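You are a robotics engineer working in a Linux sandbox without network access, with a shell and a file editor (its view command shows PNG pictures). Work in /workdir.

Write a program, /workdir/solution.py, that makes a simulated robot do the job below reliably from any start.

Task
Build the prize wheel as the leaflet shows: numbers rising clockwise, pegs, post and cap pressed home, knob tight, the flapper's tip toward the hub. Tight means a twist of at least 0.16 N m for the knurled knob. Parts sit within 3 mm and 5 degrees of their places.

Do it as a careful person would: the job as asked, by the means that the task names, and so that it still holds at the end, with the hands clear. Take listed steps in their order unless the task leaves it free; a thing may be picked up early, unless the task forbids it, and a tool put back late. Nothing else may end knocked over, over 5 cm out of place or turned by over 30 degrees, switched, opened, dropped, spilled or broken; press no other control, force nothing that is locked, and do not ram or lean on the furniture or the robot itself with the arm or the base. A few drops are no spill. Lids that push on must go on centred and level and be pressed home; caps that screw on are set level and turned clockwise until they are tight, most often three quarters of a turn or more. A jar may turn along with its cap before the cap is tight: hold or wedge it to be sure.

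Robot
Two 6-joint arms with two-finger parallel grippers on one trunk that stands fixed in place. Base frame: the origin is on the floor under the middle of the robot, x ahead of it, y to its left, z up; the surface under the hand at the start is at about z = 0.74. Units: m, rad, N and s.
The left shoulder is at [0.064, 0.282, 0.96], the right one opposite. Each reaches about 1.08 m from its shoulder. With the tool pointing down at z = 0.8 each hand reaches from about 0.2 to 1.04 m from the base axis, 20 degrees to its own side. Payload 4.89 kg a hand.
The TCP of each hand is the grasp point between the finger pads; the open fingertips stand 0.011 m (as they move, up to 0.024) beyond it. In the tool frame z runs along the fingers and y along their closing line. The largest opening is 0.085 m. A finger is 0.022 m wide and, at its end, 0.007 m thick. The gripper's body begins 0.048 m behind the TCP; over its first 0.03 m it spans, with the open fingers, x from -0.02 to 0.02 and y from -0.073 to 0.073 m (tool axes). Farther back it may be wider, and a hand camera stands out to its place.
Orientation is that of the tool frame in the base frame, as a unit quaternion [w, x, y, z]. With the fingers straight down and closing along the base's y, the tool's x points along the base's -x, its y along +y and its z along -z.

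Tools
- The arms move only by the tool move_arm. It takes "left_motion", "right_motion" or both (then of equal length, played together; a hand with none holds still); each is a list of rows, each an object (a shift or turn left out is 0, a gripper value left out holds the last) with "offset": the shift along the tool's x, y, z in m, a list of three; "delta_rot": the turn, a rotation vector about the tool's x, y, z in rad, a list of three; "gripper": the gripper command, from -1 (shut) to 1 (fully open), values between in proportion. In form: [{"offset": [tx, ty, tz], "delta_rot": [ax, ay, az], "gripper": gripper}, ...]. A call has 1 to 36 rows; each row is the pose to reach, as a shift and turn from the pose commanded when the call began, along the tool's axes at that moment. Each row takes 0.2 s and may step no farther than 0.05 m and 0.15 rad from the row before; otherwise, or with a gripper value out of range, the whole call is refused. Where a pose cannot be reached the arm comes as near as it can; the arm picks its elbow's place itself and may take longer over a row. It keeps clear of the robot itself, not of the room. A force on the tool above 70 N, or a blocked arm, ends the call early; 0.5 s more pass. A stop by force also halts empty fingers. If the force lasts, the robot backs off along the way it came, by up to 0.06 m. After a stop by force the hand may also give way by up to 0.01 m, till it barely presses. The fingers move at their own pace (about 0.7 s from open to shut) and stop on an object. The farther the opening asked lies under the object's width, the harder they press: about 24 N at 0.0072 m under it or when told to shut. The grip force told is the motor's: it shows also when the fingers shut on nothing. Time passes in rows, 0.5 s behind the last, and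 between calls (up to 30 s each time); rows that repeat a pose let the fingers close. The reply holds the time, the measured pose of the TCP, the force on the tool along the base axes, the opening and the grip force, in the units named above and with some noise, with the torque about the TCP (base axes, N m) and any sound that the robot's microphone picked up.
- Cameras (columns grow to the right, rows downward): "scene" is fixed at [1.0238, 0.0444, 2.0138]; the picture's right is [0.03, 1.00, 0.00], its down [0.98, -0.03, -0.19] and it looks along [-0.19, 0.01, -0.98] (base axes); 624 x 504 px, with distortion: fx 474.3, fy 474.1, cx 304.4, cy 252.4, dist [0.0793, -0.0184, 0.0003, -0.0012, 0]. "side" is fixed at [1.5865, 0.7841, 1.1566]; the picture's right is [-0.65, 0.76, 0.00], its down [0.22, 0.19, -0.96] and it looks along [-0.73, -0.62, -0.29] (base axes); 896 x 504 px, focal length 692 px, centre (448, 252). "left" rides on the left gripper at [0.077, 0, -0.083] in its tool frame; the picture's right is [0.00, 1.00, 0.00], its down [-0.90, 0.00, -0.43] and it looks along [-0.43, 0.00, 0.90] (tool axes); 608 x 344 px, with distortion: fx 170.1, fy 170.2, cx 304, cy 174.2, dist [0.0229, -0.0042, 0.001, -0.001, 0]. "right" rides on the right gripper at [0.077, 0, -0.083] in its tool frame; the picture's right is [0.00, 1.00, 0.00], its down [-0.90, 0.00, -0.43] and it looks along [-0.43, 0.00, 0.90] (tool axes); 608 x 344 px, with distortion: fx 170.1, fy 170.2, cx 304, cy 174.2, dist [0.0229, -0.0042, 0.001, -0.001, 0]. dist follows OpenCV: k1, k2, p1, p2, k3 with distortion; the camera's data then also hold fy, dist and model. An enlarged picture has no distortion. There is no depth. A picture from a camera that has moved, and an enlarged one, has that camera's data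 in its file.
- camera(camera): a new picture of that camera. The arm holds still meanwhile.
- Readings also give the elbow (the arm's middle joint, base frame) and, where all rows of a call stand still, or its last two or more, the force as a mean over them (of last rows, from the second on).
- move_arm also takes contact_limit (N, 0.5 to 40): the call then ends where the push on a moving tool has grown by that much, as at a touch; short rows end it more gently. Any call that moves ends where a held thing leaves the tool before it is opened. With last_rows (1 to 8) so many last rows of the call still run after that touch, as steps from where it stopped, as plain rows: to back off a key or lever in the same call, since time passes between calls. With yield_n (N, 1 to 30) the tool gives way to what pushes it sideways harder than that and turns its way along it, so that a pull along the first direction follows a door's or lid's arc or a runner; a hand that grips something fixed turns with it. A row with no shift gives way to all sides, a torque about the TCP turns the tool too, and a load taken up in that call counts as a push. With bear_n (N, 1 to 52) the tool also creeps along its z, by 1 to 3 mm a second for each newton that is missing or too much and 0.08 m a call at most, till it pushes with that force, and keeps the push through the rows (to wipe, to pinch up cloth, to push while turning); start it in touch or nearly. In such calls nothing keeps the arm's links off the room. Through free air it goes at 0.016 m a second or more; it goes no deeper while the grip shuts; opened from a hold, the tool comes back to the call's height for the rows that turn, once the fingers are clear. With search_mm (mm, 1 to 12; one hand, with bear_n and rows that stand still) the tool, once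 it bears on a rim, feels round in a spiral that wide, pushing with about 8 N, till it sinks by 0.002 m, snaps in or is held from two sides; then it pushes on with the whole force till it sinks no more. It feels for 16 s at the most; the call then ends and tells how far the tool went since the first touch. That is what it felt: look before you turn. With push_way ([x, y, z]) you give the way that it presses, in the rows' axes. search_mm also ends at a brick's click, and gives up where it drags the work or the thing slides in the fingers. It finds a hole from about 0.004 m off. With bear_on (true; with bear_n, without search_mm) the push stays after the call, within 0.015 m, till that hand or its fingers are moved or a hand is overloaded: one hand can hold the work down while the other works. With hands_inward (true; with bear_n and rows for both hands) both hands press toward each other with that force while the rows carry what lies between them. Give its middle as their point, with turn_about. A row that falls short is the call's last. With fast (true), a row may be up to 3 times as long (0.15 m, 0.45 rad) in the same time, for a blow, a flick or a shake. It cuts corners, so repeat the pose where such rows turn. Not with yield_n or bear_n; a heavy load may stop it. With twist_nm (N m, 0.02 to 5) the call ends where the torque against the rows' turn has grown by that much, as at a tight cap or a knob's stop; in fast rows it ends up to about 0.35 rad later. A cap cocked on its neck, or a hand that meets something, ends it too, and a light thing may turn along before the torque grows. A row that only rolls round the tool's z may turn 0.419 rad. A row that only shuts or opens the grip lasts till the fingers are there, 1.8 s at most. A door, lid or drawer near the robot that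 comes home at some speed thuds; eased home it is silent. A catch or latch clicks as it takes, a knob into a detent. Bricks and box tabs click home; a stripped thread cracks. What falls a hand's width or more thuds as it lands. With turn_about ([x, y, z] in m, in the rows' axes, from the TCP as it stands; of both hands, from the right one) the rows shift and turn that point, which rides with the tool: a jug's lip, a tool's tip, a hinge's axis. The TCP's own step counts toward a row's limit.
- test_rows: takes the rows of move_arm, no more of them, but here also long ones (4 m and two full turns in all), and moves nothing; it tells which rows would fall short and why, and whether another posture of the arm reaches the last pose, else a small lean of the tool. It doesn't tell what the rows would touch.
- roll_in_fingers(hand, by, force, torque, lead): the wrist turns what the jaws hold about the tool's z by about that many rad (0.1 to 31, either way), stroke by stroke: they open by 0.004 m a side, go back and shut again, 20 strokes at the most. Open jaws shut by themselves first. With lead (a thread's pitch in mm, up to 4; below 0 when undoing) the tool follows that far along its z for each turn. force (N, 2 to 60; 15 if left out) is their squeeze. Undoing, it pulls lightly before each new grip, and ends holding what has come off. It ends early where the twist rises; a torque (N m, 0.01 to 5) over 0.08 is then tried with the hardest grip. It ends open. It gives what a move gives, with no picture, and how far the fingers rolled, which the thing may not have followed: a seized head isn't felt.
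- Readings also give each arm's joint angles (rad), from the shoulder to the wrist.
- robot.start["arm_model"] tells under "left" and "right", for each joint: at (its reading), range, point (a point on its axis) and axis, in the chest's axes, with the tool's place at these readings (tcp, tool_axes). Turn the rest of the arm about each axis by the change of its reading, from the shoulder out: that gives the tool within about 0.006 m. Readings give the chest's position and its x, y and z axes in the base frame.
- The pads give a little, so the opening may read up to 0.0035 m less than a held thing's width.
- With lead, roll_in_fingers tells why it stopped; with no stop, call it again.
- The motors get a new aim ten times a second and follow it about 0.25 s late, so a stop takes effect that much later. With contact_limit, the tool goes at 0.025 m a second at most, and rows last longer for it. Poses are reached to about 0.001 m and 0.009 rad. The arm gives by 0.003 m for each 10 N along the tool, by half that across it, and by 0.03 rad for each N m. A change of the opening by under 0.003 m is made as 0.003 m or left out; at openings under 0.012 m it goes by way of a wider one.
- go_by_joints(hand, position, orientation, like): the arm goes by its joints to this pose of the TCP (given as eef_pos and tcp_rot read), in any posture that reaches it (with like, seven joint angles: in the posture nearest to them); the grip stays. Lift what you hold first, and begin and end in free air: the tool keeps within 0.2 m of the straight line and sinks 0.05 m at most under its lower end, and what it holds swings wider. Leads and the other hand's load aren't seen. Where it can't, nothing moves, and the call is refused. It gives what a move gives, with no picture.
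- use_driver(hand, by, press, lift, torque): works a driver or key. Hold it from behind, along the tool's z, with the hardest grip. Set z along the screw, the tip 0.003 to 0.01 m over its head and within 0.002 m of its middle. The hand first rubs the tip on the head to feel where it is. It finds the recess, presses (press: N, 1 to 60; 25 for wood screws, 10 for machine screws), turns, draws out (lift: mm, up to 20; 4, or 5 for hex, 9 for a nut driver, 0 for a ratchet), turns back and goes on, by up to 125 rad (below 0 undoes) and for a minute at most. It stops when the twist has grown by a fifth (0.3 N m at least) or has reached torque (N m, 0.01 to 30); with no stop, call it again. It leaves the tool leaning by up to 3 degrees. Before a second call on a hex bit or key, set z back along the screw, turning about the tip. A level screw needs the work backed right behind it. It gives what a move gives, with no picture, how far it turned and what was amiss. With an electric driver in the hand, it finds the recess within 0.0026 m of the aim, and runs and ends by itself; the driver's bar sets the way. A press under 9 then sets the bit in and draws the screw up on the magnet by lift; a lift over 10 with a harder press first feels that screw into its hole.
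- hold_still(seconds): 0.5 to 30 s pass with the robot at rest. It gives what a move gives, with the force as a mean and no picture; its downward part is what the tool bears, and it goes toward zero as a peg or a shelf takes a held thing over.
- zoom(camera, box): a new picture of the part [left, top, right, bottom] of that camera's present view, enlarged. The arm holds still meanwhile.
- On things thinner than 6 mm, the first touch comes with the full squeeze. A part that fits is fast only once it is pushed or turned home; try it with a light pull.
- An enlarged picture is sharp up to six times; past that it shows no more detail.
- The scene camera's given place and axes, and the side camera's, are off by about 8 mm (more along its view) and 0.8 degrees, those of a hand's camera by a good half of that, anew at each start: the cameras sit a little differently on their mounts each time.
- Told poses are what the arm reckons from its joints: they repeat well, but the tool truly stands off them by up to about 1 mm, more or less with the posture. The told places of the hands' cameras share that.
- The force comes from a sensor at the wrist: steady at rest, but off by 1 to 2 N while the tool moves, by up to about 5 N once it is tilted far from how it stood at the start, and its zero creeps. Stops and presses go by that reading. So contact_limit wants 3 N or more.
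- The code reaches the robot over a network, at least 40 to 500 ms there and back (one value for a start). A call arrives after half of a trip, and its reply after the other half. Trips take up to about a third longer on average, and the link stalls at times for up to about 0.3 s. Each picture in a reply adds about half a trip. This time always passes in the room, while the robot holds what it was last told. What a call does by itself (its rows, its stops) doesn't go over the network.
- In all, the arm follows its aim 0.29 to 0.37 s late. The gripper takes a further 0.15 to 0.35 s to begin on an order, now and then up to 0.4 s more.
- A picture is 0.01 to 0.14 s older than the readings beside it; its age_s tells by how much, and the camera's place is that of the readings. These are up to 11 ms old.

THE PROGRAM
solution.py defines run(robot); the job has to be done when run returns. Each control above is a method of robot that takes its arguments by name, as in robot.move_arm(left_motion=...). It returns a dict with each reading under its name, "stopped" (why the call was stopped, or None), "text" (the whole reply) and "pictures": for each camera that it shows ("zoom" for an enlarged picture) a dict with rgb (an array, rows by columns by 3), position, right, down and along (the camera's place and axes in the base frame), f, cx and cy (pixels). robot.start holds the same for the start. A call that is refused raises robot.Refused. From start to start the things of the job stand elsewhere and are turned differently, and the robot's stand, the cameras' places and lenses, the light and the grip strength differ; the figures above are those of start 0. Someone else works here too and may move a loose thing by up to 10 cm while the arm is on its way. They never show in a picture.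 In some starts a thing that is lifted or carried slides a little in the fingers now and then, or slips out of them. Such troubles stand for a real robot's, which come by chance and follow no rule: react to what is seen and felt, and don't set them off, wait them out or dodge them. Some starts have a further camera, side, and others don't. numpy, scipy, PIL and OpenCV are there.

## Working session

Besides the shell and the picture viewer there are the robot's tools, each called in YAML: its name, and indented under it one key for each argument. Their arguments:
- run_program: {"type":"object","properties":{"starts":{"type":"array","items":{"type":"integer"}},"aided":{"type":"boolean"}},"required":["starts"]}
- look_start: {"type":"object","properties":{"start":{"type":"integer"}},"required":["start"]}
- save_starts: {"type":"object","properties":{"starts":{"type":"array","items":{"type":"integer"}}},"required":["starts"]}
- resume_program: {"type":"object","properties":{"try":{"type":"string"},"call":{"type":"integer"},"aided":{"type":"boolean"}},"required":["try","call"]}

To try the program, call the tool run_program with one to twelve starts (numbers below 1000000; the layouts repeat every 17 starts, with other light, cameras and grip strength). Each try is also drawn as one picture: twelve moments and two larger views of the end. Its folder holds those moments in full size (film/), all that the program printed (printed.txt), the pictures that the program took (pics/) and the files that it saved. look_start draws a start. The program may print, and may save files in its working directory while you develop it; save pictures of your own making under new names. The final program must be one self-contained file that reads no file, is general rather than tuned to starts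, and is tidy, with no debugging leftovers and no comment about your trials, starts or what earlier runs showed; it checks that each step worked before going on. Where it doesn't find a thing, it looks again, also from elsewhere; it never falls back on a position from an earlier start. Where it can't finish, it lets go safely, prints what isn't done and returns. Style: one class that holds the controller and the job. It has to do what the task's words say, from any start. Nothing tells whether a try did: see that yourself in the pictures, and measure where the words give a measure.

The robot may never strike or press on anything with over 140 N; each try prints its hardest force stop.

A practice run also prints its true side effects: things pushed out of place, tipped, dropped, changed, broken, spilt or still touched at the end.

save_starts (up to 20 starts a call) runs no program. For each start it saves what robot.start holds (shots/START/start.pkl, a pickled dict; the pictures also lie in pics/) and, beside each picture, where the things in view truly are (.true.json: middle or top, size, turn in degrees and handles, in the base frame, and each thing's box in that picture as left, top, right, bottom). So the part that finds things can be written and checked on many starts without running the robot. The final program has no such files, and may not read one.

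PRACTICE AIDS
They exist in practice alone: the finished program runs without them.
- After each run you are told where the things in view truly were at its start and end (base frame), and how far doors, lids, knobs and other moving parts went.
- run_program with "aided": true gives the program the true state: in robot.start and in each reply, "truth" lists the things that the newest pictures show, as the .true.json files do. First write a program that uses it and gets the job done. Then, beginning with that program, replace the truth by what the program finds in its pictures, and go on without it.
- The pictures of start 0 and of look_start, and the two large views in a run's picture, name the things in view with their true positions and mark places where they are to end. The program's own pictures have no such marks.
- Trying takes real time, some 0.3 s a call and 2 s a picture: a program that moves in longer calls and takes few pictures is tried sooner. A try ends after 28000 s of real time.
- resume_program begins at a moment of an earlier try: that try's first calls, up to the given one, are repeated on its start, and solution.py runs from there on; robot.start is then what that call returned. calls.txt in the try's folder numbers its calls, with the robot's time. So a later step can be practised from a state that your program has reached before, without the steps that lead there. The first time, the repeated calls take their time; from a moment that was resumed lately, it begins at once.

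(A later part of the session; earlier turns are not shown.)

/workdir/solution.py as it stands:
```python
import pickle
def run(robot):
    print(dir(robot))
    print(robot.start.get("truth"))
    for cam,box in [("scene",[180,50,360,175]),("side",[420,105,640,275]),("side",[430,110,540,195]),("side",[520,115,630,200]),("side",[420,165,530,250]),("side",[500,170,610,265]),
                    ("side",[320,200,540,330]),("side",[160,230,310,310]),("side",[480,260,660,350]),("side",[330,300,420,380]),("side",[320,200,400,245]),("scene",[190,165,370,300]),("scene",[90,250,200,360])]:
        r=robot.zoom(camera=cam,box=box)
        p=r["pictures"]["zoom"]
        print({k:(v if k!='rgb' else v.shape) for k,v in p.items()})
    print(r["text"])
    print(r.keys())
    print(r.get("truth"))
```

run_program:
  starts: [0]
  aided: true

```text
start 0: the program ran to its end; ended at 2 s after 13 calls; force stops 0; side effects: none; picture: runs/002_start0/film.png
truly, at the start (base frame, m): thrust bearing middle [0.986, 0.152, 0.745], turned -78.0 degrees; wooden wheel middle [0.892, -0.356, 0.752], turned -171.0 degrees; red segment middle [0.587, 0.289, 0.746], turned -137.0 degrees; yellow segment middle [0.529, 0.459, 0.746], turned -18.0 degrees; green segment middle [0.694, 0.461, 0.746], turned -76.0 degrees; white segment middle [0.73, 0.288, 0.746], turned 101.0 degrees; blue segment middle [0.933, 0.394, 0.746], turned 153.0 degrees; orange segment middle [0.903, 0.281, 0.746], turned -147.0 degrees; hub cover middle [0.48, -0.439, 0.748], turned 178.0 degrees; red flapper middle [0.706, 0.197, 0.745], turned 40.0 degrees; brass peg middle [0.805, -0.167, 0.745], turned 94.0 degrees; brass peg middle [0.597, -0.317, 0.745], turned -128.0 degrees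; brass peg middle [0.566, 0.095, 0.745], turned 177.0 degrees; brass peg middle [0.668, -0.164, 0.745], turned -170.0 degrees; brass peg middle [0.622, -0.095, 0.745], turned -81.0 degrees; brass peg middle [0.606, -0.248, 0.745], turned 66.0 degrees
truly, at the end (base frame, m): thrust bearing middle [0.986, 0.152, 0.745], turned -78.0 degrees; wooden wheel middle [0.892, -0.356, 0.752], turned -171.0 degrees; red segment middle [0.587, 0.289, 0.746], turned -137.0 degrees; yellow segment middle [0.529, 0.459, 0.746], turned -18.0 degrees; green segment middle [0.694, 0.461, 0.746], turned -76.0 degrees; white segment middle [0.73, 0.288, 0.746], turned 101.0 degrees; blue segment middle [0.933, 0.394, 0.746], turned 153.0 degrees; orange segment middle [0.903, 0.281, 0.746], turned -147.0 degrees; hub cover middle [0.48, -0.439, 0.748], turned 178.0 degrees; red flapper middle [0.706, 0.197, 0.745], turned 40.0 degrees; brass peg middle [0.805, -0.167, 0.745], turned 94.0 degrees; brass peg middle [0.597, -0.317, 0.745], turned -128.0 degrees; brass peg middle [0.566, 0.095, 0.745], turned 177.0 degrees; brass peg middle [0.668, -0.164, 0.745], turned -170.0 degrees; brass peg middle [0.622, -0.095, 0.745], turned -81.0 degrees; brass peg middle [0.606, -0.248, 0.745], turned 66.0 degrees
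': 2186.3, 'cx': 1036.5, 'cy': 10.9, 'age_s': 0.112, 'rgb': (503, 624, 3)}
4.61 times; it has an f, cx and cy of its own
dict_keys(['stopped', 'text', '4.61 times; it has an f, cx and cy of its own', 'truth', 'pictures'])
[{'name': 'thrust bearing', 'centre': [0.986, 0.152, 0.745], 'size': [0.048, 0.048, 0.01], 'yaw': -78.0, 'tilt': 0, 'foot_top_z': [0.74, 0.75]}, {'name': 'wooden wheel', 'centre': [0.892, -0.356, 0.752], 'size': [0.236, 0.235, 0.024], 'yaw': -171.0, 'tilt': 0, 'foot_top_z': [0.74, 0.764]}, {'name': 'red segment', 'centre': [0.587, 0.289, 0.746], 'size': [0.095, 0.053, 0.012], 'yaw': -137.0, 'tilt': 0, 'foot_top_z': [0.74, 0.752]}, {'name': 'yellow segment', 'centre': [0.529, 0.459, 0.746], 'size': [0.095, 0.053, 0.012], 'yaw': -18.0, 'tilt': 0, 'foot_top_z': [0.74, 0.752]}, {'name': 'green segment', 'centre': [0.694, 0.461, 0.746], 'size': [0.095, 0.053, 0.012], 'yaw': -76.0, 'tilt': 0, 'foot_top_z': [0.74, 0.752]}, {'name': 'white segment', 'centre': [0.73, 0.288, 0.746], 'size': [0.095, 0.053, 0.012], 'yaw': 101.0, 'tilt': 0, 'foot_top_z': [0.74, 0.752]}, {'name': 'blue segment', 'centre': [0.933, 0.394, 0.746], 'size': [0.095, 0.053, 0.012], 'yaw': 153.0, 'tilt': 0, 'foot_top_z': [0.74, 0.752]}, {'name': 'orange segment', 'centre': [0.903, 0.281, 0.746], 'size': [0.095, 0.053, 0.012], 'yaw': -147.0, 'tilt': 0, 'foot_top_z': [0.74, 0.752]}, {'name': 'hub cover', 'centre': [0.48, -0.439, 0.748], 'size': [0.11, 0.11, 0.016], 'yaw': 178.0, 'tilt': 0, 'foot_top_z': [0.74, 0.756]}, {'name': 'red flapper', 'centre': [0.706, 0.197, 0.745], 'size': [0.05, 0.021, 0.01], 'yaw': 40.0, 'tilt': 0, 'foot_top_z': [0.74, 0.75]}, {'name': 'brass peg', 'centre': [0.805, -0.167, 0.745], 'size': [0.01, 0.01, 0.036], 'yaw': 94.0, 'tilt': 90, 'foot_top_z': [0.74, 0.75]}, {'name':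 'brass peg', 'centre': [0.597, -0.317, 0.745], 'size': [0.01, 0.01, 0.036], 'yaw': -128.0, 'tilt': 90, 'foot_top_z': [0.74, 0.75]}, {'name': 'brass peg', 'centre': [0.566, 0.095, 0.745], 'size': [0.01, 0.01, 0.036], 'yaw': 177.0, 'tilt': 90, 'foot_top_z': [0.74, 0.75]}, {'name': 'brass peg', 'centre': [0.668, -0.164, 0.745], 'size': [0.01, 0.01, 0.036], 'yaw': -170.0, 'tilt': 90, 'foot_top_z': [0.74, 0.75]}, {'name': 'brass peg', 'centre': [0.622, -0.095, 0.745], 'size': [0.01, 0.01, 0.036], 'yaw': -81.0, 'tilt': 90, 'foot_top_z': [0.74, 0.75]}, {'name': 'brass peg', 'centre': [0.606, -0.248, 0.745], 'size': [0.01, 0.01, 0.036], 'yaw': 66.0, 'tilt': 90, 'foot_top_z': [0.74, 0.75]}]
```

```bash
cd /workdir; ls runs/002_start0 runs/002_start0/*/; head -c 3500 runs/002_start0/printed.txt | cut -c1-700; cat runs/002_start0/calls.txt
```

```text
runs/002_start0:
calls.txt
film
film.png
pics
printed.txt
solution.py

runs/002_start0/film/:
00_0s.png
01_0s.png
02_0s.png
03_0s.png
04_0s.png
05_0s.png
06_2s.png
07_2s.png
08_2s.png
09_2s.png
10_2s.png
11_2s.png

runs/002_start0/pics/:
000_left.json
000_left.png
000_right.json
000_right.png
000_scene.json
000_scene.png
000_side.json
000_side.png
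001_zoom.json
001_zoom.png
002_zoom.json
002_zoom.png
003_zoom.json
003_zoom.png
004_zoom.json
004_zoom.png
005_zoom.json
005_zoom.png
006_zoom.json
006_zoom.png
007_zoom.json
007_zoom.png
008_zoom.json
008_zoom.png
009_zoom.json
009_zoom.png
010_zoom.json
010_zoom.png
011_zoom.json
011_zoom.png
012_zoom.json
012_zoom.png
013_zoom.json
013_zoom.png
['Refused', '__class__', '__delattr__', '__dict__', '__dir__', '__doc__', '__eq__', '__firstlineno__', '__format__', '__ge__', '__getattr__', '__getattribute__', '__getstate__', '__gt__', '__hash__', '__init__', '__init_subclass__', '__le__', '__lt__', '__module__', '__ne__', '__new__', '__reduce__', '__reduce_ex__', '__repr__', '__setattr__', '__sizeof__', '__static_attributes__', '__str__', '__subclasshook__', '__weakref__', '_answer', '_n', 'start']
[{'name': 'thrust bearing', 'centre': [0.986, 0.152, 0.745], 'size': [0.048, 0.048, 0.01], 'yaw': -78.0, 'tilt': 0, 'foot_top_z': [0.74, 0.75]}, {'name': 'wooden wheel', 'centre': [0.892, -0.356, 0.752], 'size': [0.236, 0.235, 0.024], 'yaw': -171.0, 'tilt': 0, 'foot_top_z': [0.74, 0.764]}, {'name': 'red segment', 'centre': [0.587, 0.289, 0.746], 'size': [0.095, 0.053, 0.012], 'yaw': -137.0, 'tilt': 0, 'foot_top_z': [0.74, 0.752]}, {'name': 'yellow segment', 'centre': [0.529, 0.459, 0.746], 'size': [0.095, 0.053, 0.012], 'yaw': -18.0, 'tilt': 0, 'foot_top_z': [0.74, 0.752]}, {'name': 'green segment', 'centre': [0.694, 0.461, 0.746], 'size': [0.095, 0.053, 0.012], 'yaw': -76.0, 'tilt': 0, 'foo
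{'position': array([1.0238, 0.0444, 2.0138]), 'right': array([0.0295, 0.9996, 0.    ]), 'down': array([ 0.9817, -0.029 , -0.1882]), 'along': array([-0.1881,  0.0056, -0.9821]), 'f': 1654.6, 'cx': 430.3, 'cy': 733.9, 'age_s': 0.061, 'rgb': (503, 624, 3)}
{'position': array([1.5865, 0.7841, 1.1566]), 'right': array([-0.645 ,  0.7642,  0.    ]), 'down': array([ 0.2199,  0.1856, -0.9577]), 'along': array([-0.7318, -0.6177, -0.2878]), 'f': 2052.7, 'cx': 204.9, 'cy': 435.8, 'age_s': 0.088, 'rgb': (504, 896, 3)}
{'position': array([1.5865, 0.7841, 1.1566]), 'right': array([-0.645 ,  0.7642,  0.    ]), 'down': array([ 0.2199,  0.1856, -0.9577]), 'along': array([-0.7318, -0.6177, -0.2878]), 'f': 4105.3, 'cx': 228.6, 'cy': 842.0, 'age_s': 0.096, 'rgb': (504, 896, 3
1 0.1 s zoom
2 0.4 s zoom
3 0.5 s zoom
4 0.7 s zoom
5 0.8 s zoom
6 1.0 s zoom
7 1.1 s zoom
8 1.2 s zoom
9 1.4 s zoom
10 1.6 s zoom
11 1.7 s zoom
12 1.9 s zoom
13 2.0 s zoom
```

View /workdir/runs/002_start0/film.png

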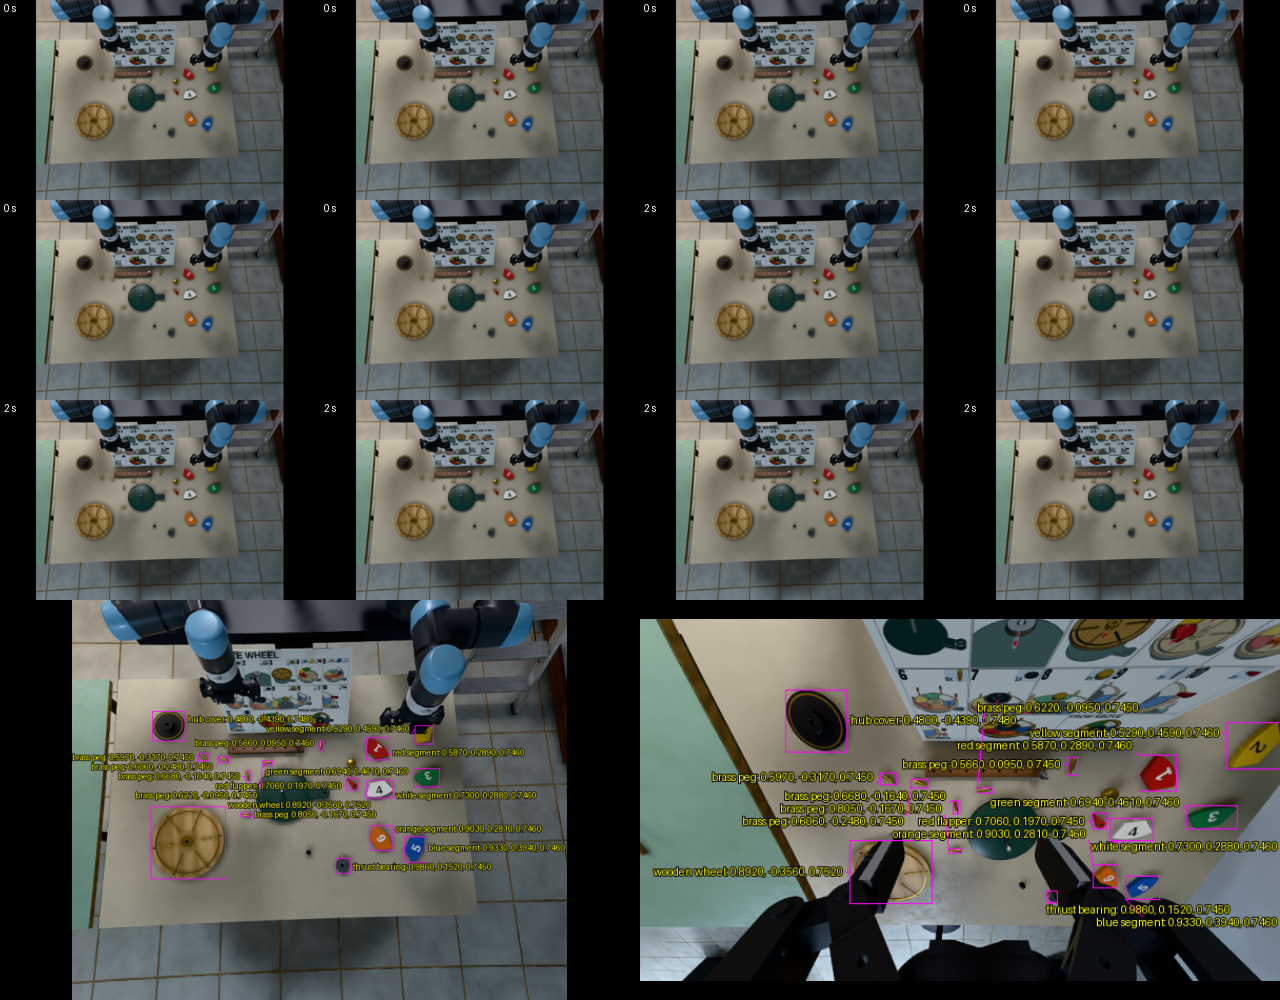

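View /workdir/runs/002_start0/pics/002_zoom.png

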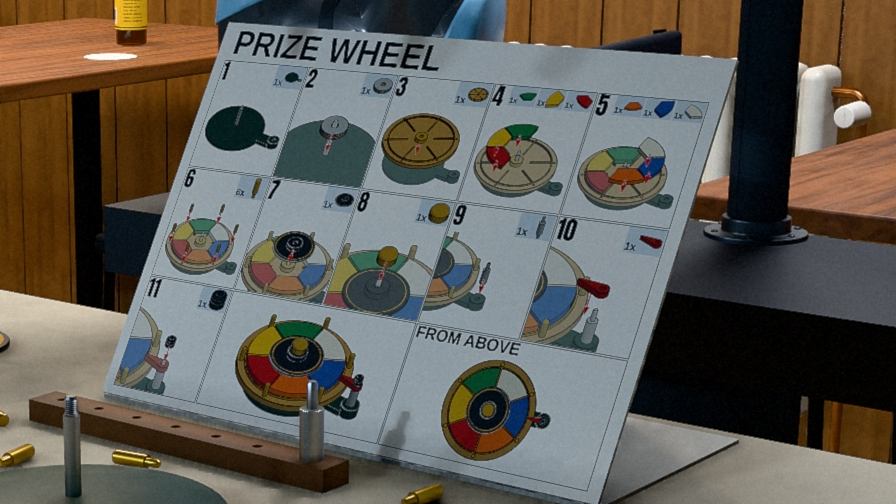

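```bash
cd /workdir; cat > mont.py <<'EOF'
import cv2, sys, numpy as np
def mont(files,out,cols=2,scale=1.0):
    ims=[cv2.imread(f) if isinstance(f,str) else f for f in files]
    if scale!=1: ims=[cv2.resize(i,None,fx=scale,fy=scale,interpolation=cv2.INTER_AREA if scale<1 else cv2.INTER_CUBIC) for i in ims]
    h=max(i.shape[0] for i in ims); w=max(i.shape[1] for i in ims)
    rows=(len(ims)+cols-1)//cols
    M=np.zeros((rows*h,cols*w,3),np.uint8)
    for k,i in enumerate(ims):
        r,c=divmod(k,cols); M[r*h:r*h+i.shape[0],c*w:c*w+i.shape[1]]=i
        if isinstance(files[k],str): cv2.putText(M,files[k].split('/')[-1][:-4],(c*w+3,r*h+14),0,0.45,(0,255,255),1)
    cv2.imwrite(out,M)
if __name__=='__main__':
    mont(sys.argv[4:],sys.argv[1],int(sys.argv[2]),float(sys.argv[3]))
EOF
P=runs/002_start0/pics; python3 mont.py view/a.png 2 1 $P/00[3-6]_zoom.png;  python3 mont.py view/b.png 2 1 $P/00[7-9]_zoom.png $P/01[0-3]_zoom.png $P/001_zoom.png
```

```text
(no output)
```

View /workdir/view/a.png

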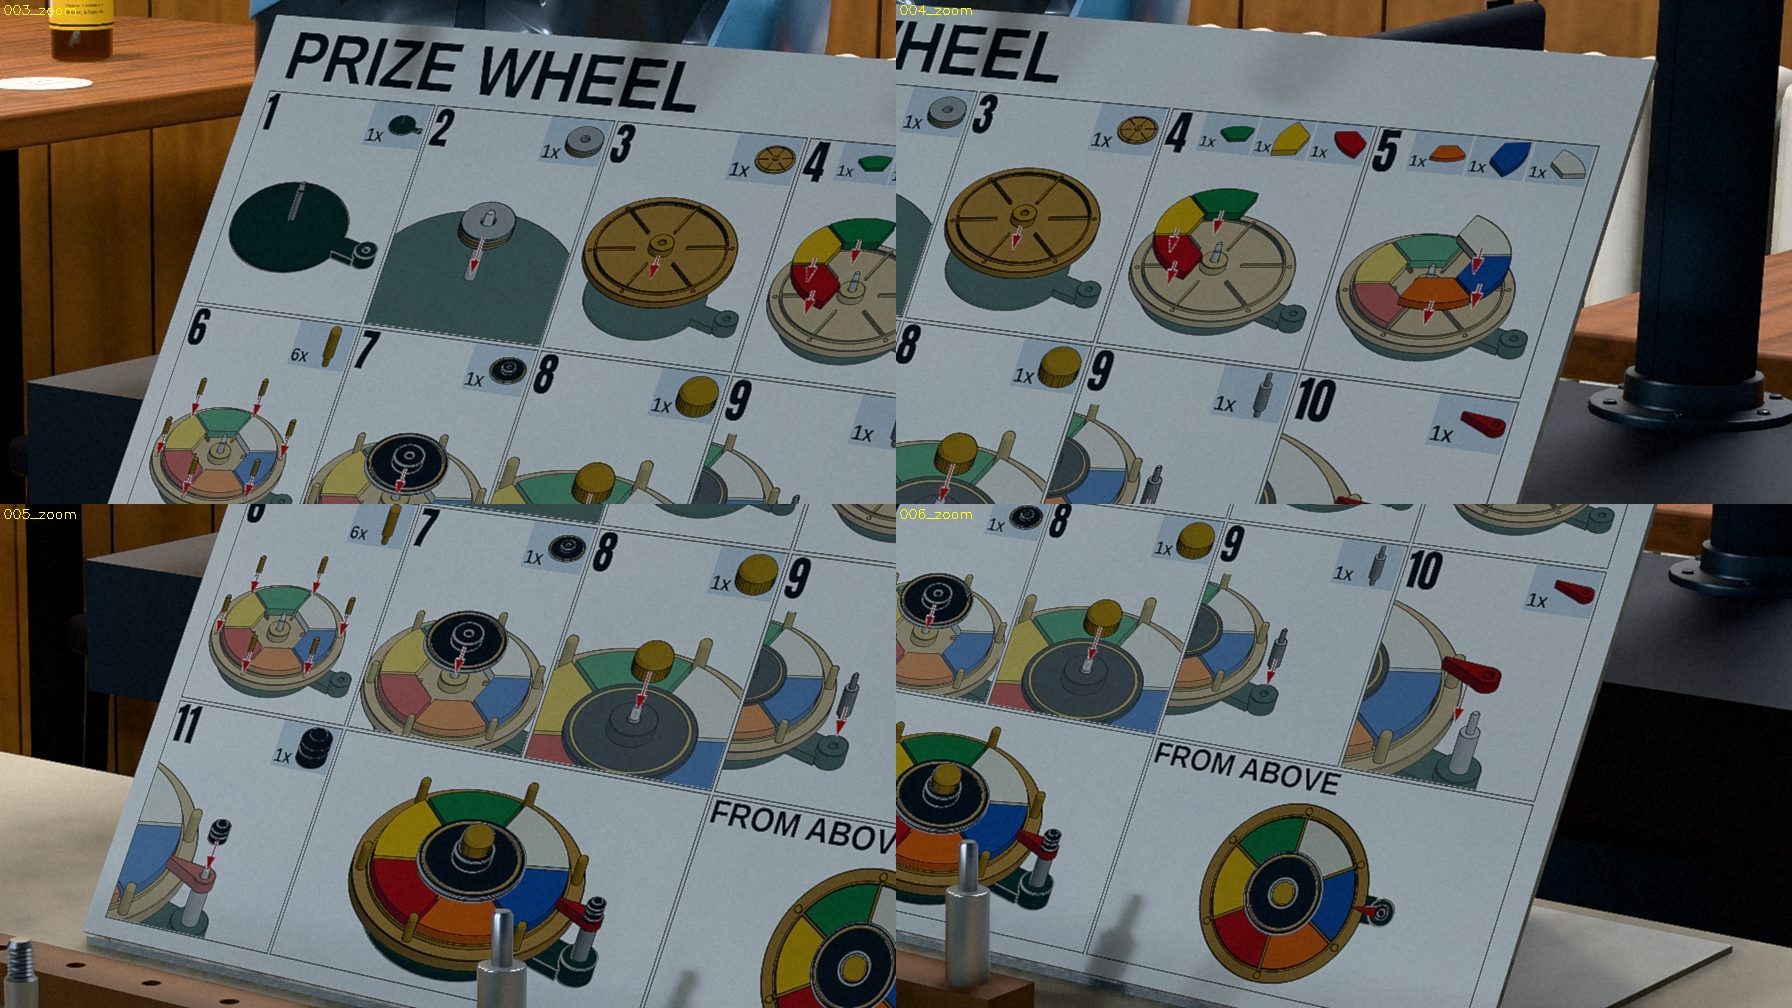

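View /workdir/view/b.png

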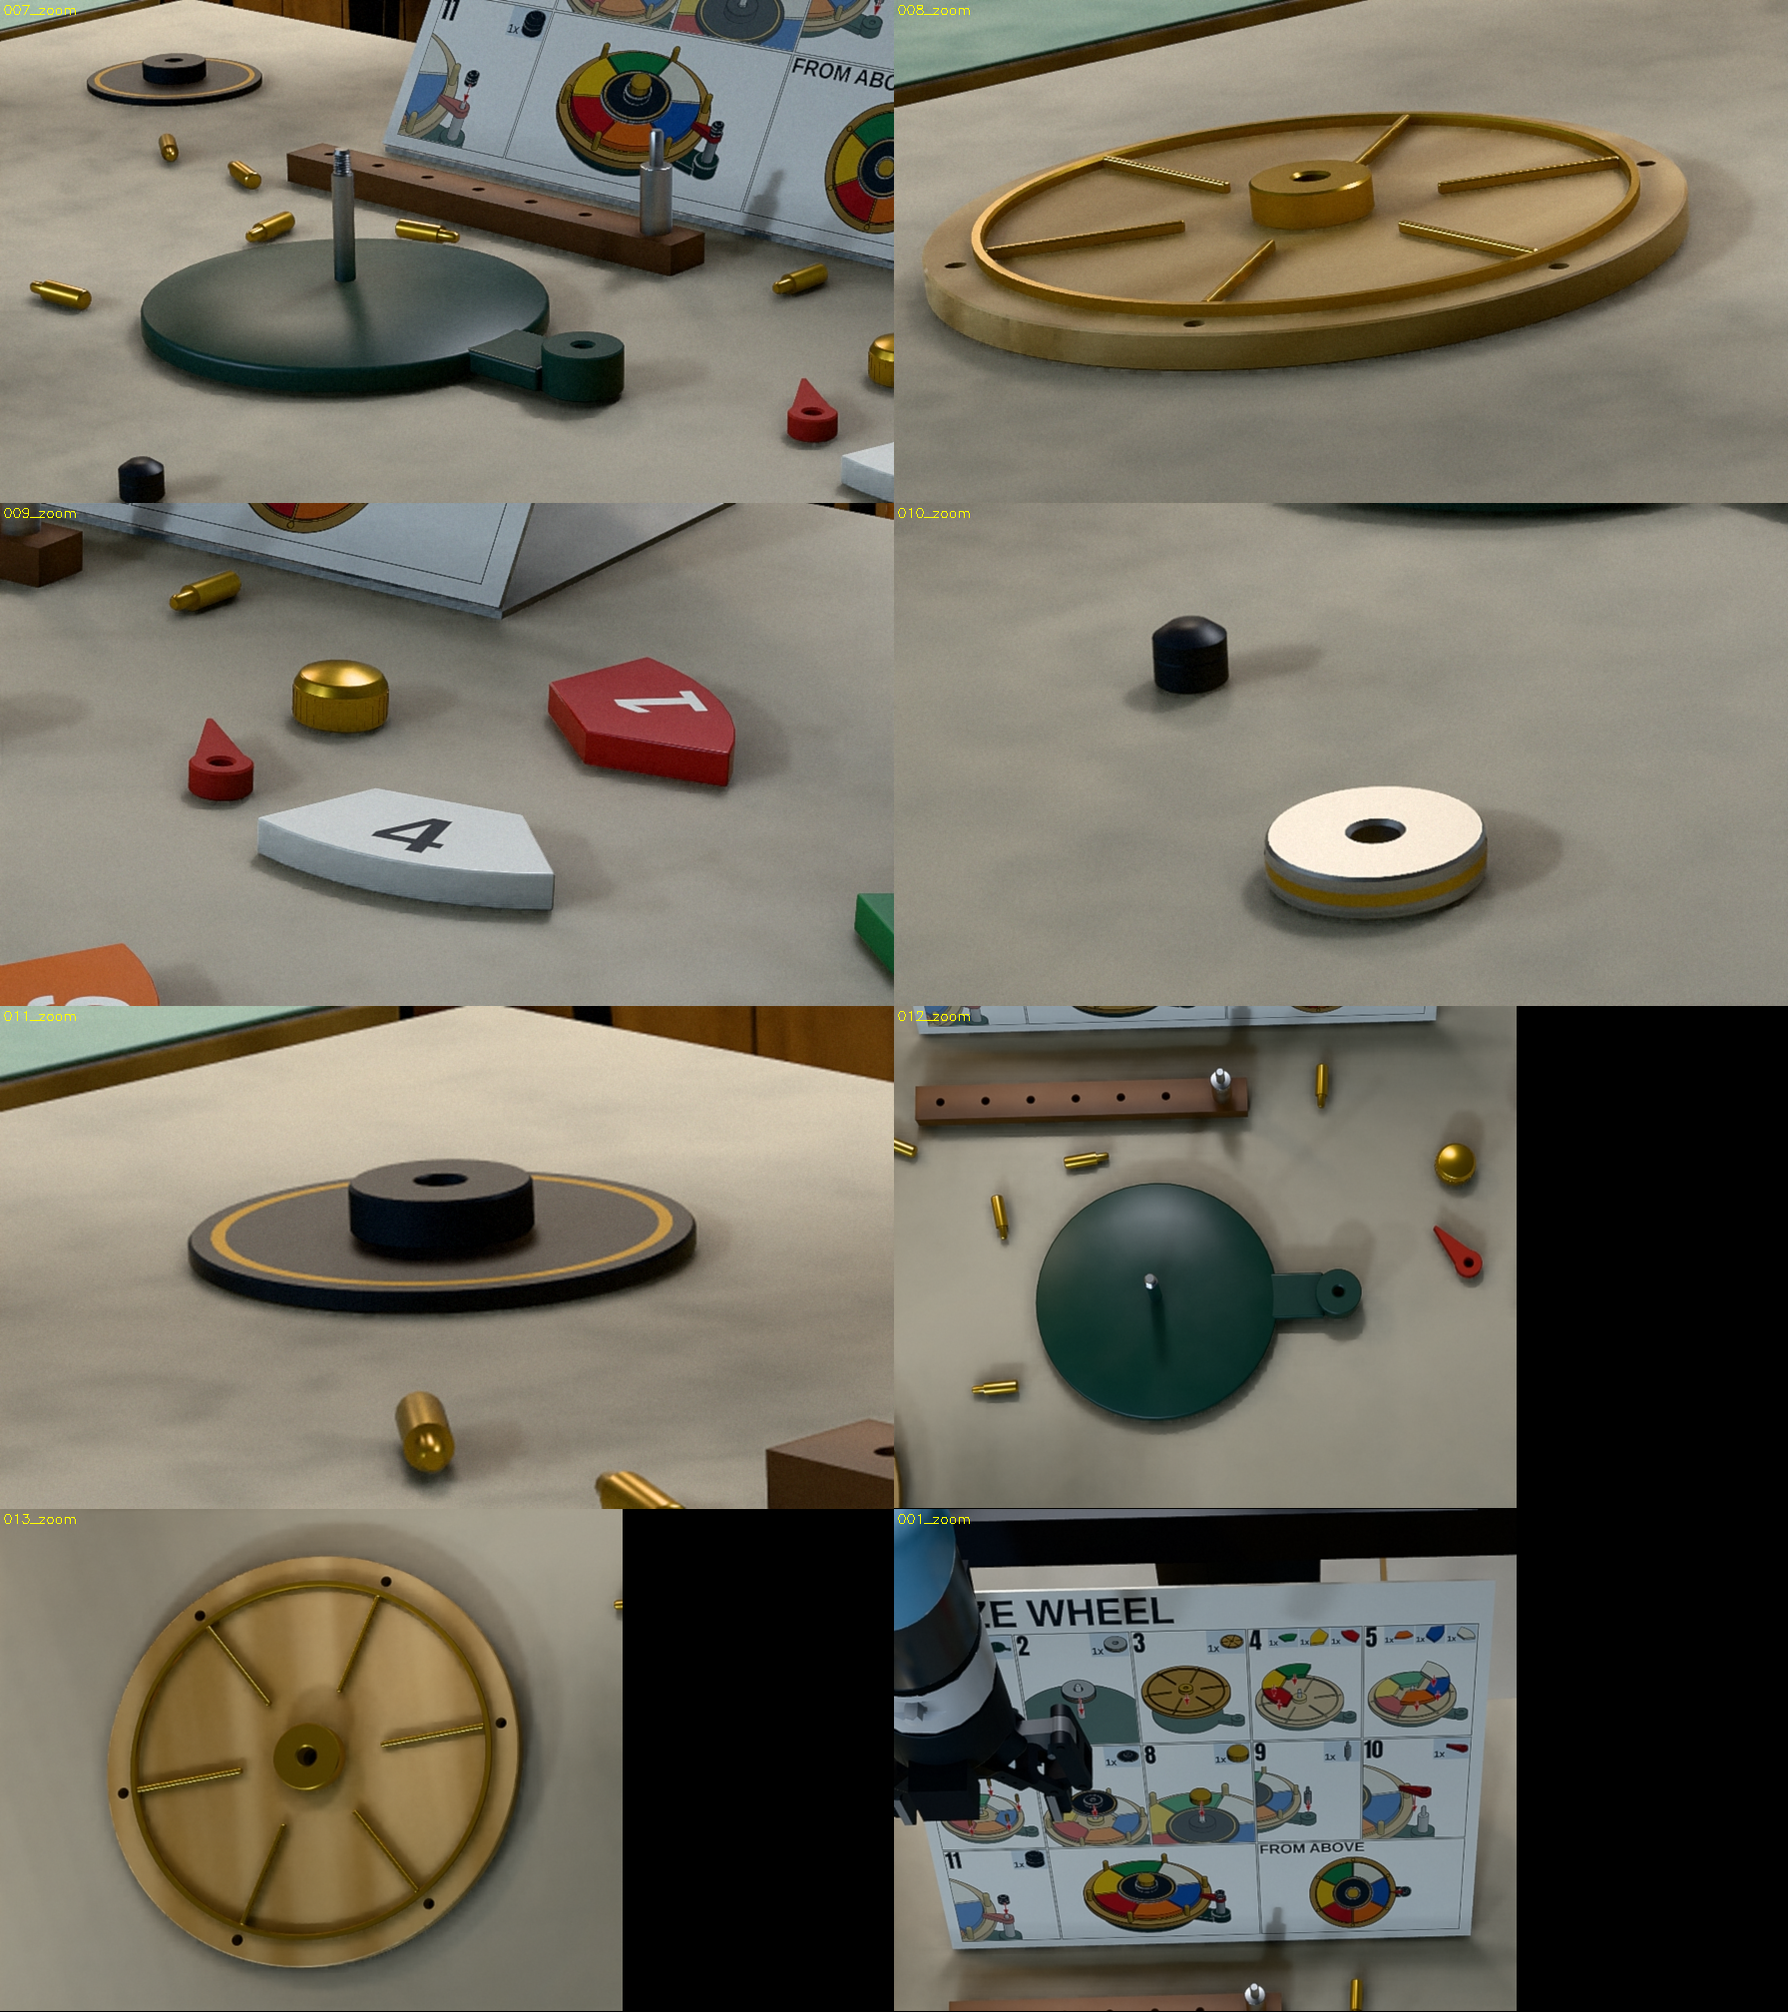

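```bash
cd /workdir; python3 -c "
import pickle, json, numpy as np
for i in range(17):
    d=pickle.load(open(f'shots/{i}/start.pkl','rb'))
    m=d['arm_model']
    c=np.array(d['chest position'])
    print(i,c,d['chest axes'][0],m['left']['point'][0],m['right']['point'][0],d['left_eef_pos'],d['right_eef_pos'],d['left_tcp_rot'],list(d['pictures']))
    s=d['pictures']['scene']; print('   scene',s['position'],s['along'],s['f'],s['rgb'].shape, 'hand f',d['pictures']['left']['f'],d['pictures']['right']['f'],d['pictures']['left']['rgb'].shape)
    th=json.load(open(f'shots/{i}/pics/000_side.true.json'))['things']
    out=[]
    for t in th:
        p=np.array(t['centre'][:2]); dl=np.linalg.norm(p-c[:2]-m['left']['point'][0][:2]); dr=np.linalg.norm(p-c[:2]-m['right']['point'][0][:2])
        if min(dl,dr)>0.86: out.append(f\"{t['name']} {dl:.3f} {dr:.3f}\")
    print('   ',out)
"
```

```text
0 [-0.000e+00 -2.000e-04  9.599e-01] [1.0, 0.0, 0.0] [0.06, 0.42, 0.0] [0.06, -0.42, 0.0] [0.6433, 0.3045, 1.0855] [0.5412, -0.1445, 1.0589] [0.0, 0.0, 1.0, 0.0] ['scene', 'right', 'left', 'side']
   scene [1.0238 0.0444 2.0138] [-0.1881  0.0056 -0.9821] 474.3 (504, 624, 3) hand f 170.1 170.1 (344, 608, 3)
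    ['thrust bearing 0.964 1.089', 'blue segment 0.873 1.194']
1 [-1.000e-04  1.000e-04  9.602e-01] [1.0, -0.0004, 0.0] [0.06, 0.42, 0.0] [0.06, -0.42, 0.0] [0.6603, 0.2515, 0.9936] [0.6362, -0.376, 1.012] [0.0, 0.001, 1.0, 0.0] ['scene', 'right', 'left', 'side']
   scene [0.3601 0.0746 1.9426] [ 0.1767 -0.0994 -0.9792] 505.5 (504, 624, 3) hand f 170.1 170.1 (344, 608, 3)
    []
2 [-0.     -0.      0.9599] [1.0, 0.0, 0.0] [0.06, 0.42, 0.0] [0.06, -0.42, 0.0] [0.537, 0.1617, 1.0332] [0.6248, -0.2753, 0.9918] [0.001, 0.0, 1.0, 0.0] ['scene', 'right', 'left', 'side']
   scene [1.2435 0.2259 2.2535] [-0.2918 -0.1721 -0.9409] 569.1 (504, 624, 3) hand f 170.1 170.1 (344, 608, 3)
    ['thrust bearing 0.954 1.081', 'green segment 0.885 1.130', 'brass peg 0.881 0.931']
3 [-1.0e-04 -1.0e-04  9.6e-01] [1.0, 0.0, 0.0] [0.06, 0.42, 0.0] [0.06, -0.42, 0.0] [0.4956, 0.2623, 1.0796] [0.6496, -0.3005, 1.0019] [0.001, 0.0, 1.0, 0.0] ['scene', 'right', 'left', 'side']
   scene [ 1.1617 -0.1317  2.2613] [-0.2981  0.0905 -0.9502] 672.1 (504, 624, 3) hand f 170.1 170.1 (344, 608, 3)
    ['orange segment 0.895 1.004']
4 [-1.000e-04 -0.000e+00  9.599e-01] [1.0, 0.0, 0.0] [0.06, 0.42, 0.0] [0.06, -0.42, 0.0] [0.6301, 0.2326, 1.0262] [0.6323, -0.2422, 1.034] [0.0, 0.0, 1.0, 0.0] ['scene', 'right', 'left', 'side']
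   scene [ 0.9174 -0.2811  1.9636] [-0.0347  0.1762 -0.9837] 446.8 (504, 624, 3) hand f 170.1 170.1 (344, 608, 3)
    ['wooden wheel 1.238 0.904', 'red segment 1.021 1.037', 'green segment 0.929 1.214', 'brass peg 0.985 0.923']
5 [-0.0e+00 -2.0e-04  9.6e-01] [1.0, 0.0, 0.0] [0.06, 0.42, 0.0] [0.06, -0.42, 0.0] [0.6696, 0.3796, 1.0146] [0.5465, -0.1228, 1.0616] [0.0, 0.0, 1.0, 0.0] ['scene', 'right', 'left', 'side']
   scene [1.0637 0.0063 1.9689] [-0.2188 -0.0019 -0.9758] 499.6 (504, 624, 3) hand f 170.1 170.1 (344, 608, 3)
    ['wooden wheel 1.154 0.883', 'orange segment 0.887 1.190', 'red flapper 0.934 0.974', 'brass peg 0.934 0.916', 'brass peg 0.948 0.883', 'brass peg 1.000 0.895']
6 [ 0.0e+00 -1.0e-04  9.6e-01] [1.0, 0.0, 0.0] [0.06, 0.42, 0.0] [0.06, -0.42, 0.0] [0.5942, 0.2338, 1.0505] [0.6514, -0.4084, 1.0744] [0.0, 0.001, 1.0, 0.001] ['scene', 'right', 'left', 'side']
   scene [ 1.098  -0.0225  1.9029] [-0.2424 -0.0571 -0.9685] 614.0 (504, 624, 3) hand f 170.1 170.1 (344, 608, 3)
    ['red segment 0.917 0.986', 'blue segment 0.944 1.226', 'orange segment 1.007 1.143']
7 [-1.0e-04  1.0e-04  9.6e-01] [1.0, 0.0, 0.0] [0.06, 0.42, 0.0] [0.06, -0.42, 0.0] [0.6181, 0.2148, 1.0756] [0.6416, -0.2291, 0.9972] [0.0, 0.0, 1.0, 0.0] ['scene', 'right', 'left', 'side']
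   scene [ 1.1298 -0.082   1.904 ] [-0.2516  0.0769 -0.9648] 486.2 (504, 624, 3) hand f 170.1 170.1 (344, 608, 3)
    ['wooden wheel 1.186 0.899', 'yellow segment 1.005 1.246', 'orange segment 1.039 1.169', 'brass peg 1.001 0.972']
8 [ 0.     -0.      0.9601] [1.0, 0.0, 0.0] [0.06, 0.42, 0.0] [0.06, -0.42, 0.0] [0.5988, 0.1587, 1.0564] [0.508, -0.3842, 1.0647] [0.0, 0.0, 1.0, 0.0] ['scene', 'right', 'left', 'side']
   scene [ 1.2476 -0.3708  2.2178] [-0.3252  0.1955 -0.9252] 613.5 (504, 624, 3) hand f 170.1 170.1 (344, 608, 3)
    ['orange segment 0.955 0.947']
9 [0.     0.     0.9601] [1.0, 0.0, 0.0] [0.06, 0.42, 0.0] [0.06, -0.42, 0.0] [0.5554, 0.08, 1.0723] [0.6572, -0.3752, 1.0869] [0.0, -0.001, 1.0, 0.0] ['scene', 'right', 'left', 'side']
   scene [ 1.0985 -0.0377  1.9562] [-0.2032 -0.0643 -0.977 ] 519.7 (504, 624, 3) hand f 170.1 170.1 (344, 608, 3)
    ['thrust bearing 1.029 1.014', 'wooden wheel 1.257 0.862', 'white segment 0.999 1.169', 'blue segment 0.969 1.028', 'orange segment 0.901 1.070', 'brass peg 1.104 1.004']
10 [-0.000e+00 -2.000e-04  9.599e-01] [1.0, 0.0, 0.0] [0.06, 0.42, 0.0] [0.06, -0.42, 0.0] [0.59, 0.2416, 1.0169] [0.6706, -0.2949, 1.0109] [0.0, 0.0, 1.0, 0.0] ['scene', 'right', 'left', 'side']
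   scene [ 1.0597 -0.2098  1.9223] [-0.2519  0.1385 -0.9578] 503.1 (504, 624, 3) hand f 170.1 170.1 (344, 608, 3)
    ['green segment 0.865 1.079', 'brass peg 0.954 1.008', 'brass peg 0.879 1.017']
11 [-1.000e-04  4.000e-04  9.599e-01] [1.0, 0.0, 0.0] [0.06, 0.42, 0.0] [0.06, -0.42, 0.0] [0.5834, 0.2098, 1.0439] [0.5404, -0.3545, 1.0496] [0.0, 0.0, 1.0, 0.0] ['scene', 'right', 'left', 'side']
   scene [ 0.8394 -0.1301  1.9712] [-0.0291  0.0308 -0.9991] 439.9 (504, 624, 3) hand f 170.1 170.1 (344, 608, 3)
    ['thrust bearing 0.885 1.074', 'green segment 0.994 1.085', 'blue segment 0.910 1.190', 'red flapper 0.926 0.981']
12 [ 0.     -0.      0.9598] [1.0, 0.0, 0.0] [0.06, 0.42, 0.0] [0.06, -0.42, 0.0] [0.5899, 0.2701, 0.9901] [0.6031, -0.1983, 1.0359] [0.0, 0.0, 1.0, 0.0] ['scene', 'right', 'left', 'side']
   scene [ 1.0629 -0.188   1.9862] [-0.2084  0.1413 -0.9678] 443.6 (504, 624, 3) hand f 170.1 170.1 (344, 608, 3)
    ['thrust bearing 1.040 1.071', 'brass peg 0.988 0.891']
13 [2.000e-04 1.000e-04 9.599e-01] [1.0, 0.0, 0.0] [0.06, 0.42, 0.0] [0.06, -0.42, 0.0] [0.6174, 0.4606, 0.9968] [0.5469, -0.1218, 1.0029] [0.0, 0.0, 1.0, 0.0] ['scene', 'right', 'left', 'side']
   scene [1.0351 0.0514 1.948 ] [-0.1891  0.0645 -0.9798] 485.4 (504, 624, 3) hand f 170.1 170.1 (344, 608, 3)
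    ['thrust bearing 0.909 0.973', 'orange segment 0.875 1.079']
14 [1.000e-04 3.000e-04 9.601e-01] [1.0, 0.0, 0.0] [0.06, 0.42, 0.0] [0.06, -0.42, 0.0] [0.5696, 0.2107, 0.9997] [0.5816, -0.1856, 1.0127] [0.0, -0.002, 1.0, -0.001] ['scene', 'right', 'left', 'side']
   scene [ 0.8702 -0.1264  1.9455] [-0.0546  0.0671 -0.9963] 474.8 (504, 624, 3) hand f 170.1 170.1 (344, 608, 3)
    ['thrust bearing 0.866 0.977', 'red segment 0.928 1.120', 'orange segment 0.963 1.239', 'brass peg 1.048 0.955']
15 [1.000e-04 0.000e+00 9.601e-01] [1.0, 0.0, 0.0] [0.06, 0.42, 0.0] [0.06, -0.42, 0.0] [0.5848, 0.1006, 1.0586] [0.6213, -0.4709, 1.0474] [0.0, 0.001, 1.0, 0.0] ['scene', 'right', 'left', 'side']
   scene [1.0074 0.1381 1.8776] [-0.1984 -0.2043 -0.9586] 443.4 (504, 624, 3) hand f 170.1 170.1 (344, 608, 3)
    ['blue segment 1.035 1.113', 'orange segment 1.064 1.034', 'red flapper 0.871 0.909']
16 [-1.000e-04  1.000e-04  9.601e-01] [1.0, 0.0, 0.0] [0.06, 0.42, 0.0] [0.06, -0.42, 0.0] [0.5515, 0.0996, 1.0603] [0.628, -0.3886, 1.051] [0.0, 0.0, 1.0, 0.0] ['scene', 'right', 'left', 'side']
   scene [ 1.1436 -0.1048  1.9144] [-0.3454  0.0425 -0.9375] 458.0 (504, 624, 3) hand f 170.1 170.1 (344, 608, 3)
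    ['red segment 0.975 1.021', 'orange segment 1.049 0.873']
```

```bash
cd /workdir; cat > exlib.py <<'EOF'
import numpy as np, time, pickle
from scipy.spatial.transform import Rotation as Rot
def quat2R(q): return Rot.from_quat([q[1],q[2],q[3],q[0]]).as_matrix()
def Rz(a): return Rot.from_rotvec([0,0,a]).as_matrix()
def Ry(a): return Rot.from_rotvec([0,a,0]).as_matrix()
DOWN=np.diag([-1.,1,-1])
class Ex:
    def __init__(s,robot): s.r=robot; s.last=dict(robot.start)
    def pose(s,h): return np.array(s.last[h+'_eef_pos']),quat2R(s.last[h+'_tcp_rot'])
    def upd(s,r):
        s.last.update(r); return r
    def go(s,h,p,R=None,grip=None,step=0.04,hold=1,**kw):
        p0,R0=s.pose(h)
        if R is None: R=R0
        d=R0.T@(np.array(p)-p0); w=Rot.from_matrix(R0.T@R).as_rotvec()
        n=int(max(1,np.ceil(np.linalg.norm(d)/step),np.ceil(np.linalg.norm(w)/0.14)))
        rows=[{'offset':(d*k/n).tolist(),'delta_rot':(w*k/n).tolist()} for k in list(range(1,n+1))+[n]*hold]
        if grip is not None:
            for x in rows: x['gripper']=grip
        t=time.time()
        r=s.upd(s.r.move_arm(**{h+'_motion':rows},**kw))
        p1,R1=s.pose(h)
        print(h,'go',np.round(p,4),'err',np.round((p1-p)*1000,1),np.round(Rot.from_matrix(R.T@R1).as_rotvec(),4),'F',r.get(h+'_force'),'w',r.get(h+'_width'),r.get(h+'_finger_force'),r['stopped'],'t',r['time'],'real %.1f'%(time.time()-t),list(r['pictures']))
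        return r
EOF
cat exlib.py > solution.py; cat >> solution.py <<'EOF'
def run(robot):
    e=Ex(robot)
    r=e.go('left',[0.42,0.45,1.1],DOWN)
    print(r['text']); print(r.keys())
    r=e.go('right',[0.42,-0.45,1.1],DOWN)
    t=time.time(); r=robot.camera(camera='scene'); print(time.time()-t, r['text'],r.keys())
    r=robot.camera(camera='side')
    e.go('left',[0.7,0.2,1.05],DOWN)
    e.go('left',[0.72,0.0,0.9],DOWN)
    r=robot.camera(camera='left'); print(r['text'])
    t=time.time();r=robot.zoom(camera='left',box=[152,86,456,258]); print(r['text'],time.time()-t)
    print({k:v for k,v in r['pictures']['zoom'].items() if k!='rgb'})
    for g in [1,0.5,0,-0.5,-0.75,-1]:
        e.go('left',[0.72,0.0,0.9],DOWN,grip=g,hold=4)
        r=robot.zoom(camera='left',box=[152,150,456,322])
        r=robot.zoom(camera='side',box=[360,80,560,280])
    print(robot.test_rows(left_motion=[{'offset':[-0.4,0,0]}])['text'])
    print(robot.hold_still(seconds=0.5)['text'])
    e.go('left',[0.72,0.0,0.9],DOWN@Rz(np.pi/2),grip=1,hold=4)
    r=robot.zoom(camera='side',box=[360,80,560,280])
    r=robot.camera(camera='side')
    r=robot.camera(camera='left')
EOF
```

```text
(no output)
```

run_program:
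  starts: [0]

```text
start 0: the program ran to its end; ended at 31 s after 32 calls; force stops 0; side effects: none; picture: runs/003_start0/film.png
truly, at the start (base frame, m): thrust bearing middle [0.986, 0.152, 0.745], turned -78.0 degrees; wooden wheel middle [0.892, -0.356, 0.752], turned -171.0 degrees; red segment middle [0.587, 0.289, 0.746], turned -137.0 degrees; yellow segment middle [0.529, 0.459, 0.746], turned -18.0 degrees; green segment middle [0.694, 0.461, 0.746], turned -76.0 degrees; white segment middle [0.73, 0.288, 0.746], turned 101.0 degrees; blue segment middle [0.933, 0.394, 0.746], turned 153.0 degrees; orange segment middle [0.903, 0.281, 0.746], turned -147.0 degrees; hub cover middle [0.48, -0.439, 0.748], turned 178.0 degrees; red flapper middle [0.706, 0.197, 0.745], turned 40.0 degrees; brass peg middle [0.805, -0.167, 0.745], turned 94.0 degrees; brass peg middle [0.597, -0.317, 0.745], turned -128.0 degrees; brass peg middle [0.566, 0.095, 0.745], turned 177.0 degrees; brass peg middle [0.668, -0.164, 0.745], turned -170.0 degrees; brass peg middle [0.622, -0.095, 0.745], turned -81.0 degrees; brass peg middle [0.606, -0.248, 0.745], turned 66.0 degrees
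truly, at the end (base frame, m): thrust bearing middle [0.986, 0.152, 0.745], turned -78.0 degrees; wooden wheel middle [0.892, -0.356, 0.752], turned -171.0 degrees; red segment middle [0.587, 0.289, 0.746], turned -137.0 degrees; yellow segment middle [0.529, 0.459, 0.746], turned -18.0 degrees; green segment middle [0.694, 0.461, 0.746], turned -76.0 degrees; white segment middle [0.73, 0.288, 0.746], turned 101.0 degrees; blue segment middle [0.933, 0.394, 0.746], turned 153.0 degrees; orange segment middle [0.903, 0.281, 0.746], turned -147.0 degrees; hub cover middle [0.48, -0.439, 0.748], turned 178.0 degrees; red flapper middle [0.706, 0.197, 0.745], turned 40.0 degrees; brass peg middle [0.805, -0.167, 0.745], turned 94.0 degrees; brass peg middle [0.597, -0.317, 0.745], turned -128.0 degrees; brass peg middle [0.566, 0.095, 0.745], turned 177.0 degrees; brass peg middle [0.668, -0.164, 0.745], turned -170.0 degrees; brass peg middle [0.622, -0.095, 0.745], turned -81.0 degrees; brass peg middle [0.606, -0.248, 0.745], turned 66.0 degrees
t go [ 0.42 -0.45  1.1 ] err [-0.4  0.2  0. ] [-0.002  0.     0.   ] F [-0.6, 0.7, -0.3] w 0.0852 0.0 None t 5.1 real 1.2 []
1.254094123840332 taken dict_keys(['stopped', 'text', 'taken', 'pictures'])
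left go [0.7  0.2  1.05] err [-0.3  0.1 -0.1] [0.    0.002 0.   ] F [-0.4, -0.6, 0.4] w 0.0852 0.0 None t 8.3 real 1.2 []
left go [0.72 0.   0.9 ] err [0.4 0.2 0.7] [0.    0.002 0.   ] F [0.2, 0.1, -0.3] w 0.0852 0.0 None t 10.6 real 0.9 []
taken
2.02 times; it has an f, cx and cy of its own 0.4681515693664551
{'position': array([6.438e-01, 2.000e-04, 9.830e-01]), 'right': array([1.0e-04, 1.0e+00, 1.9e-03]), 'down': array([ 9.029e-01, -9.000e-04,  4.299e-01]), 'along': array([ 0.4299,  0.0016, -0.9029]), 'f': 343.8, 'cx': 303.2, 'cy': 177.4, 'age_s': 0.045}
left go [0.72 0.   0.9 ] err [ 0.3  0.4 -0.5] [0. 0. 0.] F [-0.4, 0.0, 0.1] w 0.0852 0.0 None t 12.6 real 0.7 []
left go [0.72 0.   0.9 ] err [-0.6 -0.4 -0.3] [0. 0. 0.] F [-0.2, 0.2, 0.2] w 0.0643 0.1 None t 15.2 real 0.9 []
left go [0.72 0.   0.9 ] err [0.5 0.3 0.1] [0. 0. 0.] F [0.3, 0.3, -0.1] w 0.0425 0.0 None t 17.9 real 1.0 []
left go [0.72 0.   0.9 ] err [0.5 0.3 0.1] [0. 0. 0.] F [0.1, 0.1, -0.1] w 0.0211 0.1 None t 20.3 real 0.9 []
left go [0.72 0.   0.9 ] err [-0.3  0.   0.4] [0. 0. 0.] F [-0.1, 0.1, 0.2] w 0.0103 0.1 None t 22.7 real 0.9 []
left go [0.72 0.   0.9 ] err [-0.5 -0.9  0.4] [0. 0. 0.] F [0.2, 0.3, -0.2] w 0.0 18.8 None t 25.1 real 1.2 []
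left hand would fall short: row 1 (row 1: joint 3 at its end (1 is at the shoulder); short by 0.255 m and 0.0 rad; no clear posture reaches the last pose from here)
time: 26.6
left_eef_pos: [0.7195, -0.0009, 0.9004]
left_tcp_rot: [0.0, 0.0, 1.0, 0.0]
left_force: [0.1, 0.3, -0.3]
left_mean force: [0.18, 0.25, -0.16]
left_ft_torque: [-0.04, 0.03, 0.0]
left_width: 0.0
left_finger_force: 17.7
left_joint angles: [0.396, 0.777, 0.0, 1.107, 1.883, 1.571, 0.396]
left_elbow: [0.3319, 0.2992, 1.263]
right_eef_pos: [0.4199, -0.4498, 1.1001]
right_tcp_rot: [0.0, 0.0, 1.0, 0.001]
right_force: [-0.2, 0.2, -0.1]
right_mean force: [-0.26, 0.38, -0.07]
right_ft_torque: [-0.05, 0.0, 0.0]
right_width: 0.0852
right_finger_force: 0.1
right_joint angles: [-0.464, -0.377, 0.0, 1.981, 1.604, 1.569, -0.463]
right_elbow: [-0.0771, -0.344, 1.3549]
chest position: [-0.0, -0.0002, 0.9599]
chest axes: [[1.0, 0.0, 0.0], [0.0, 1.0, 0.0], [0.0, 0.0, 1.0]]
left go [0.72 0.   0.9 ] err [ 0.2  0.6 -0.2] [-0.0028 -0.     -0.0028] F [0.4, -0.3, 0.1] w 0.0847 0.1 None t 30.5 real 1.8 []
```

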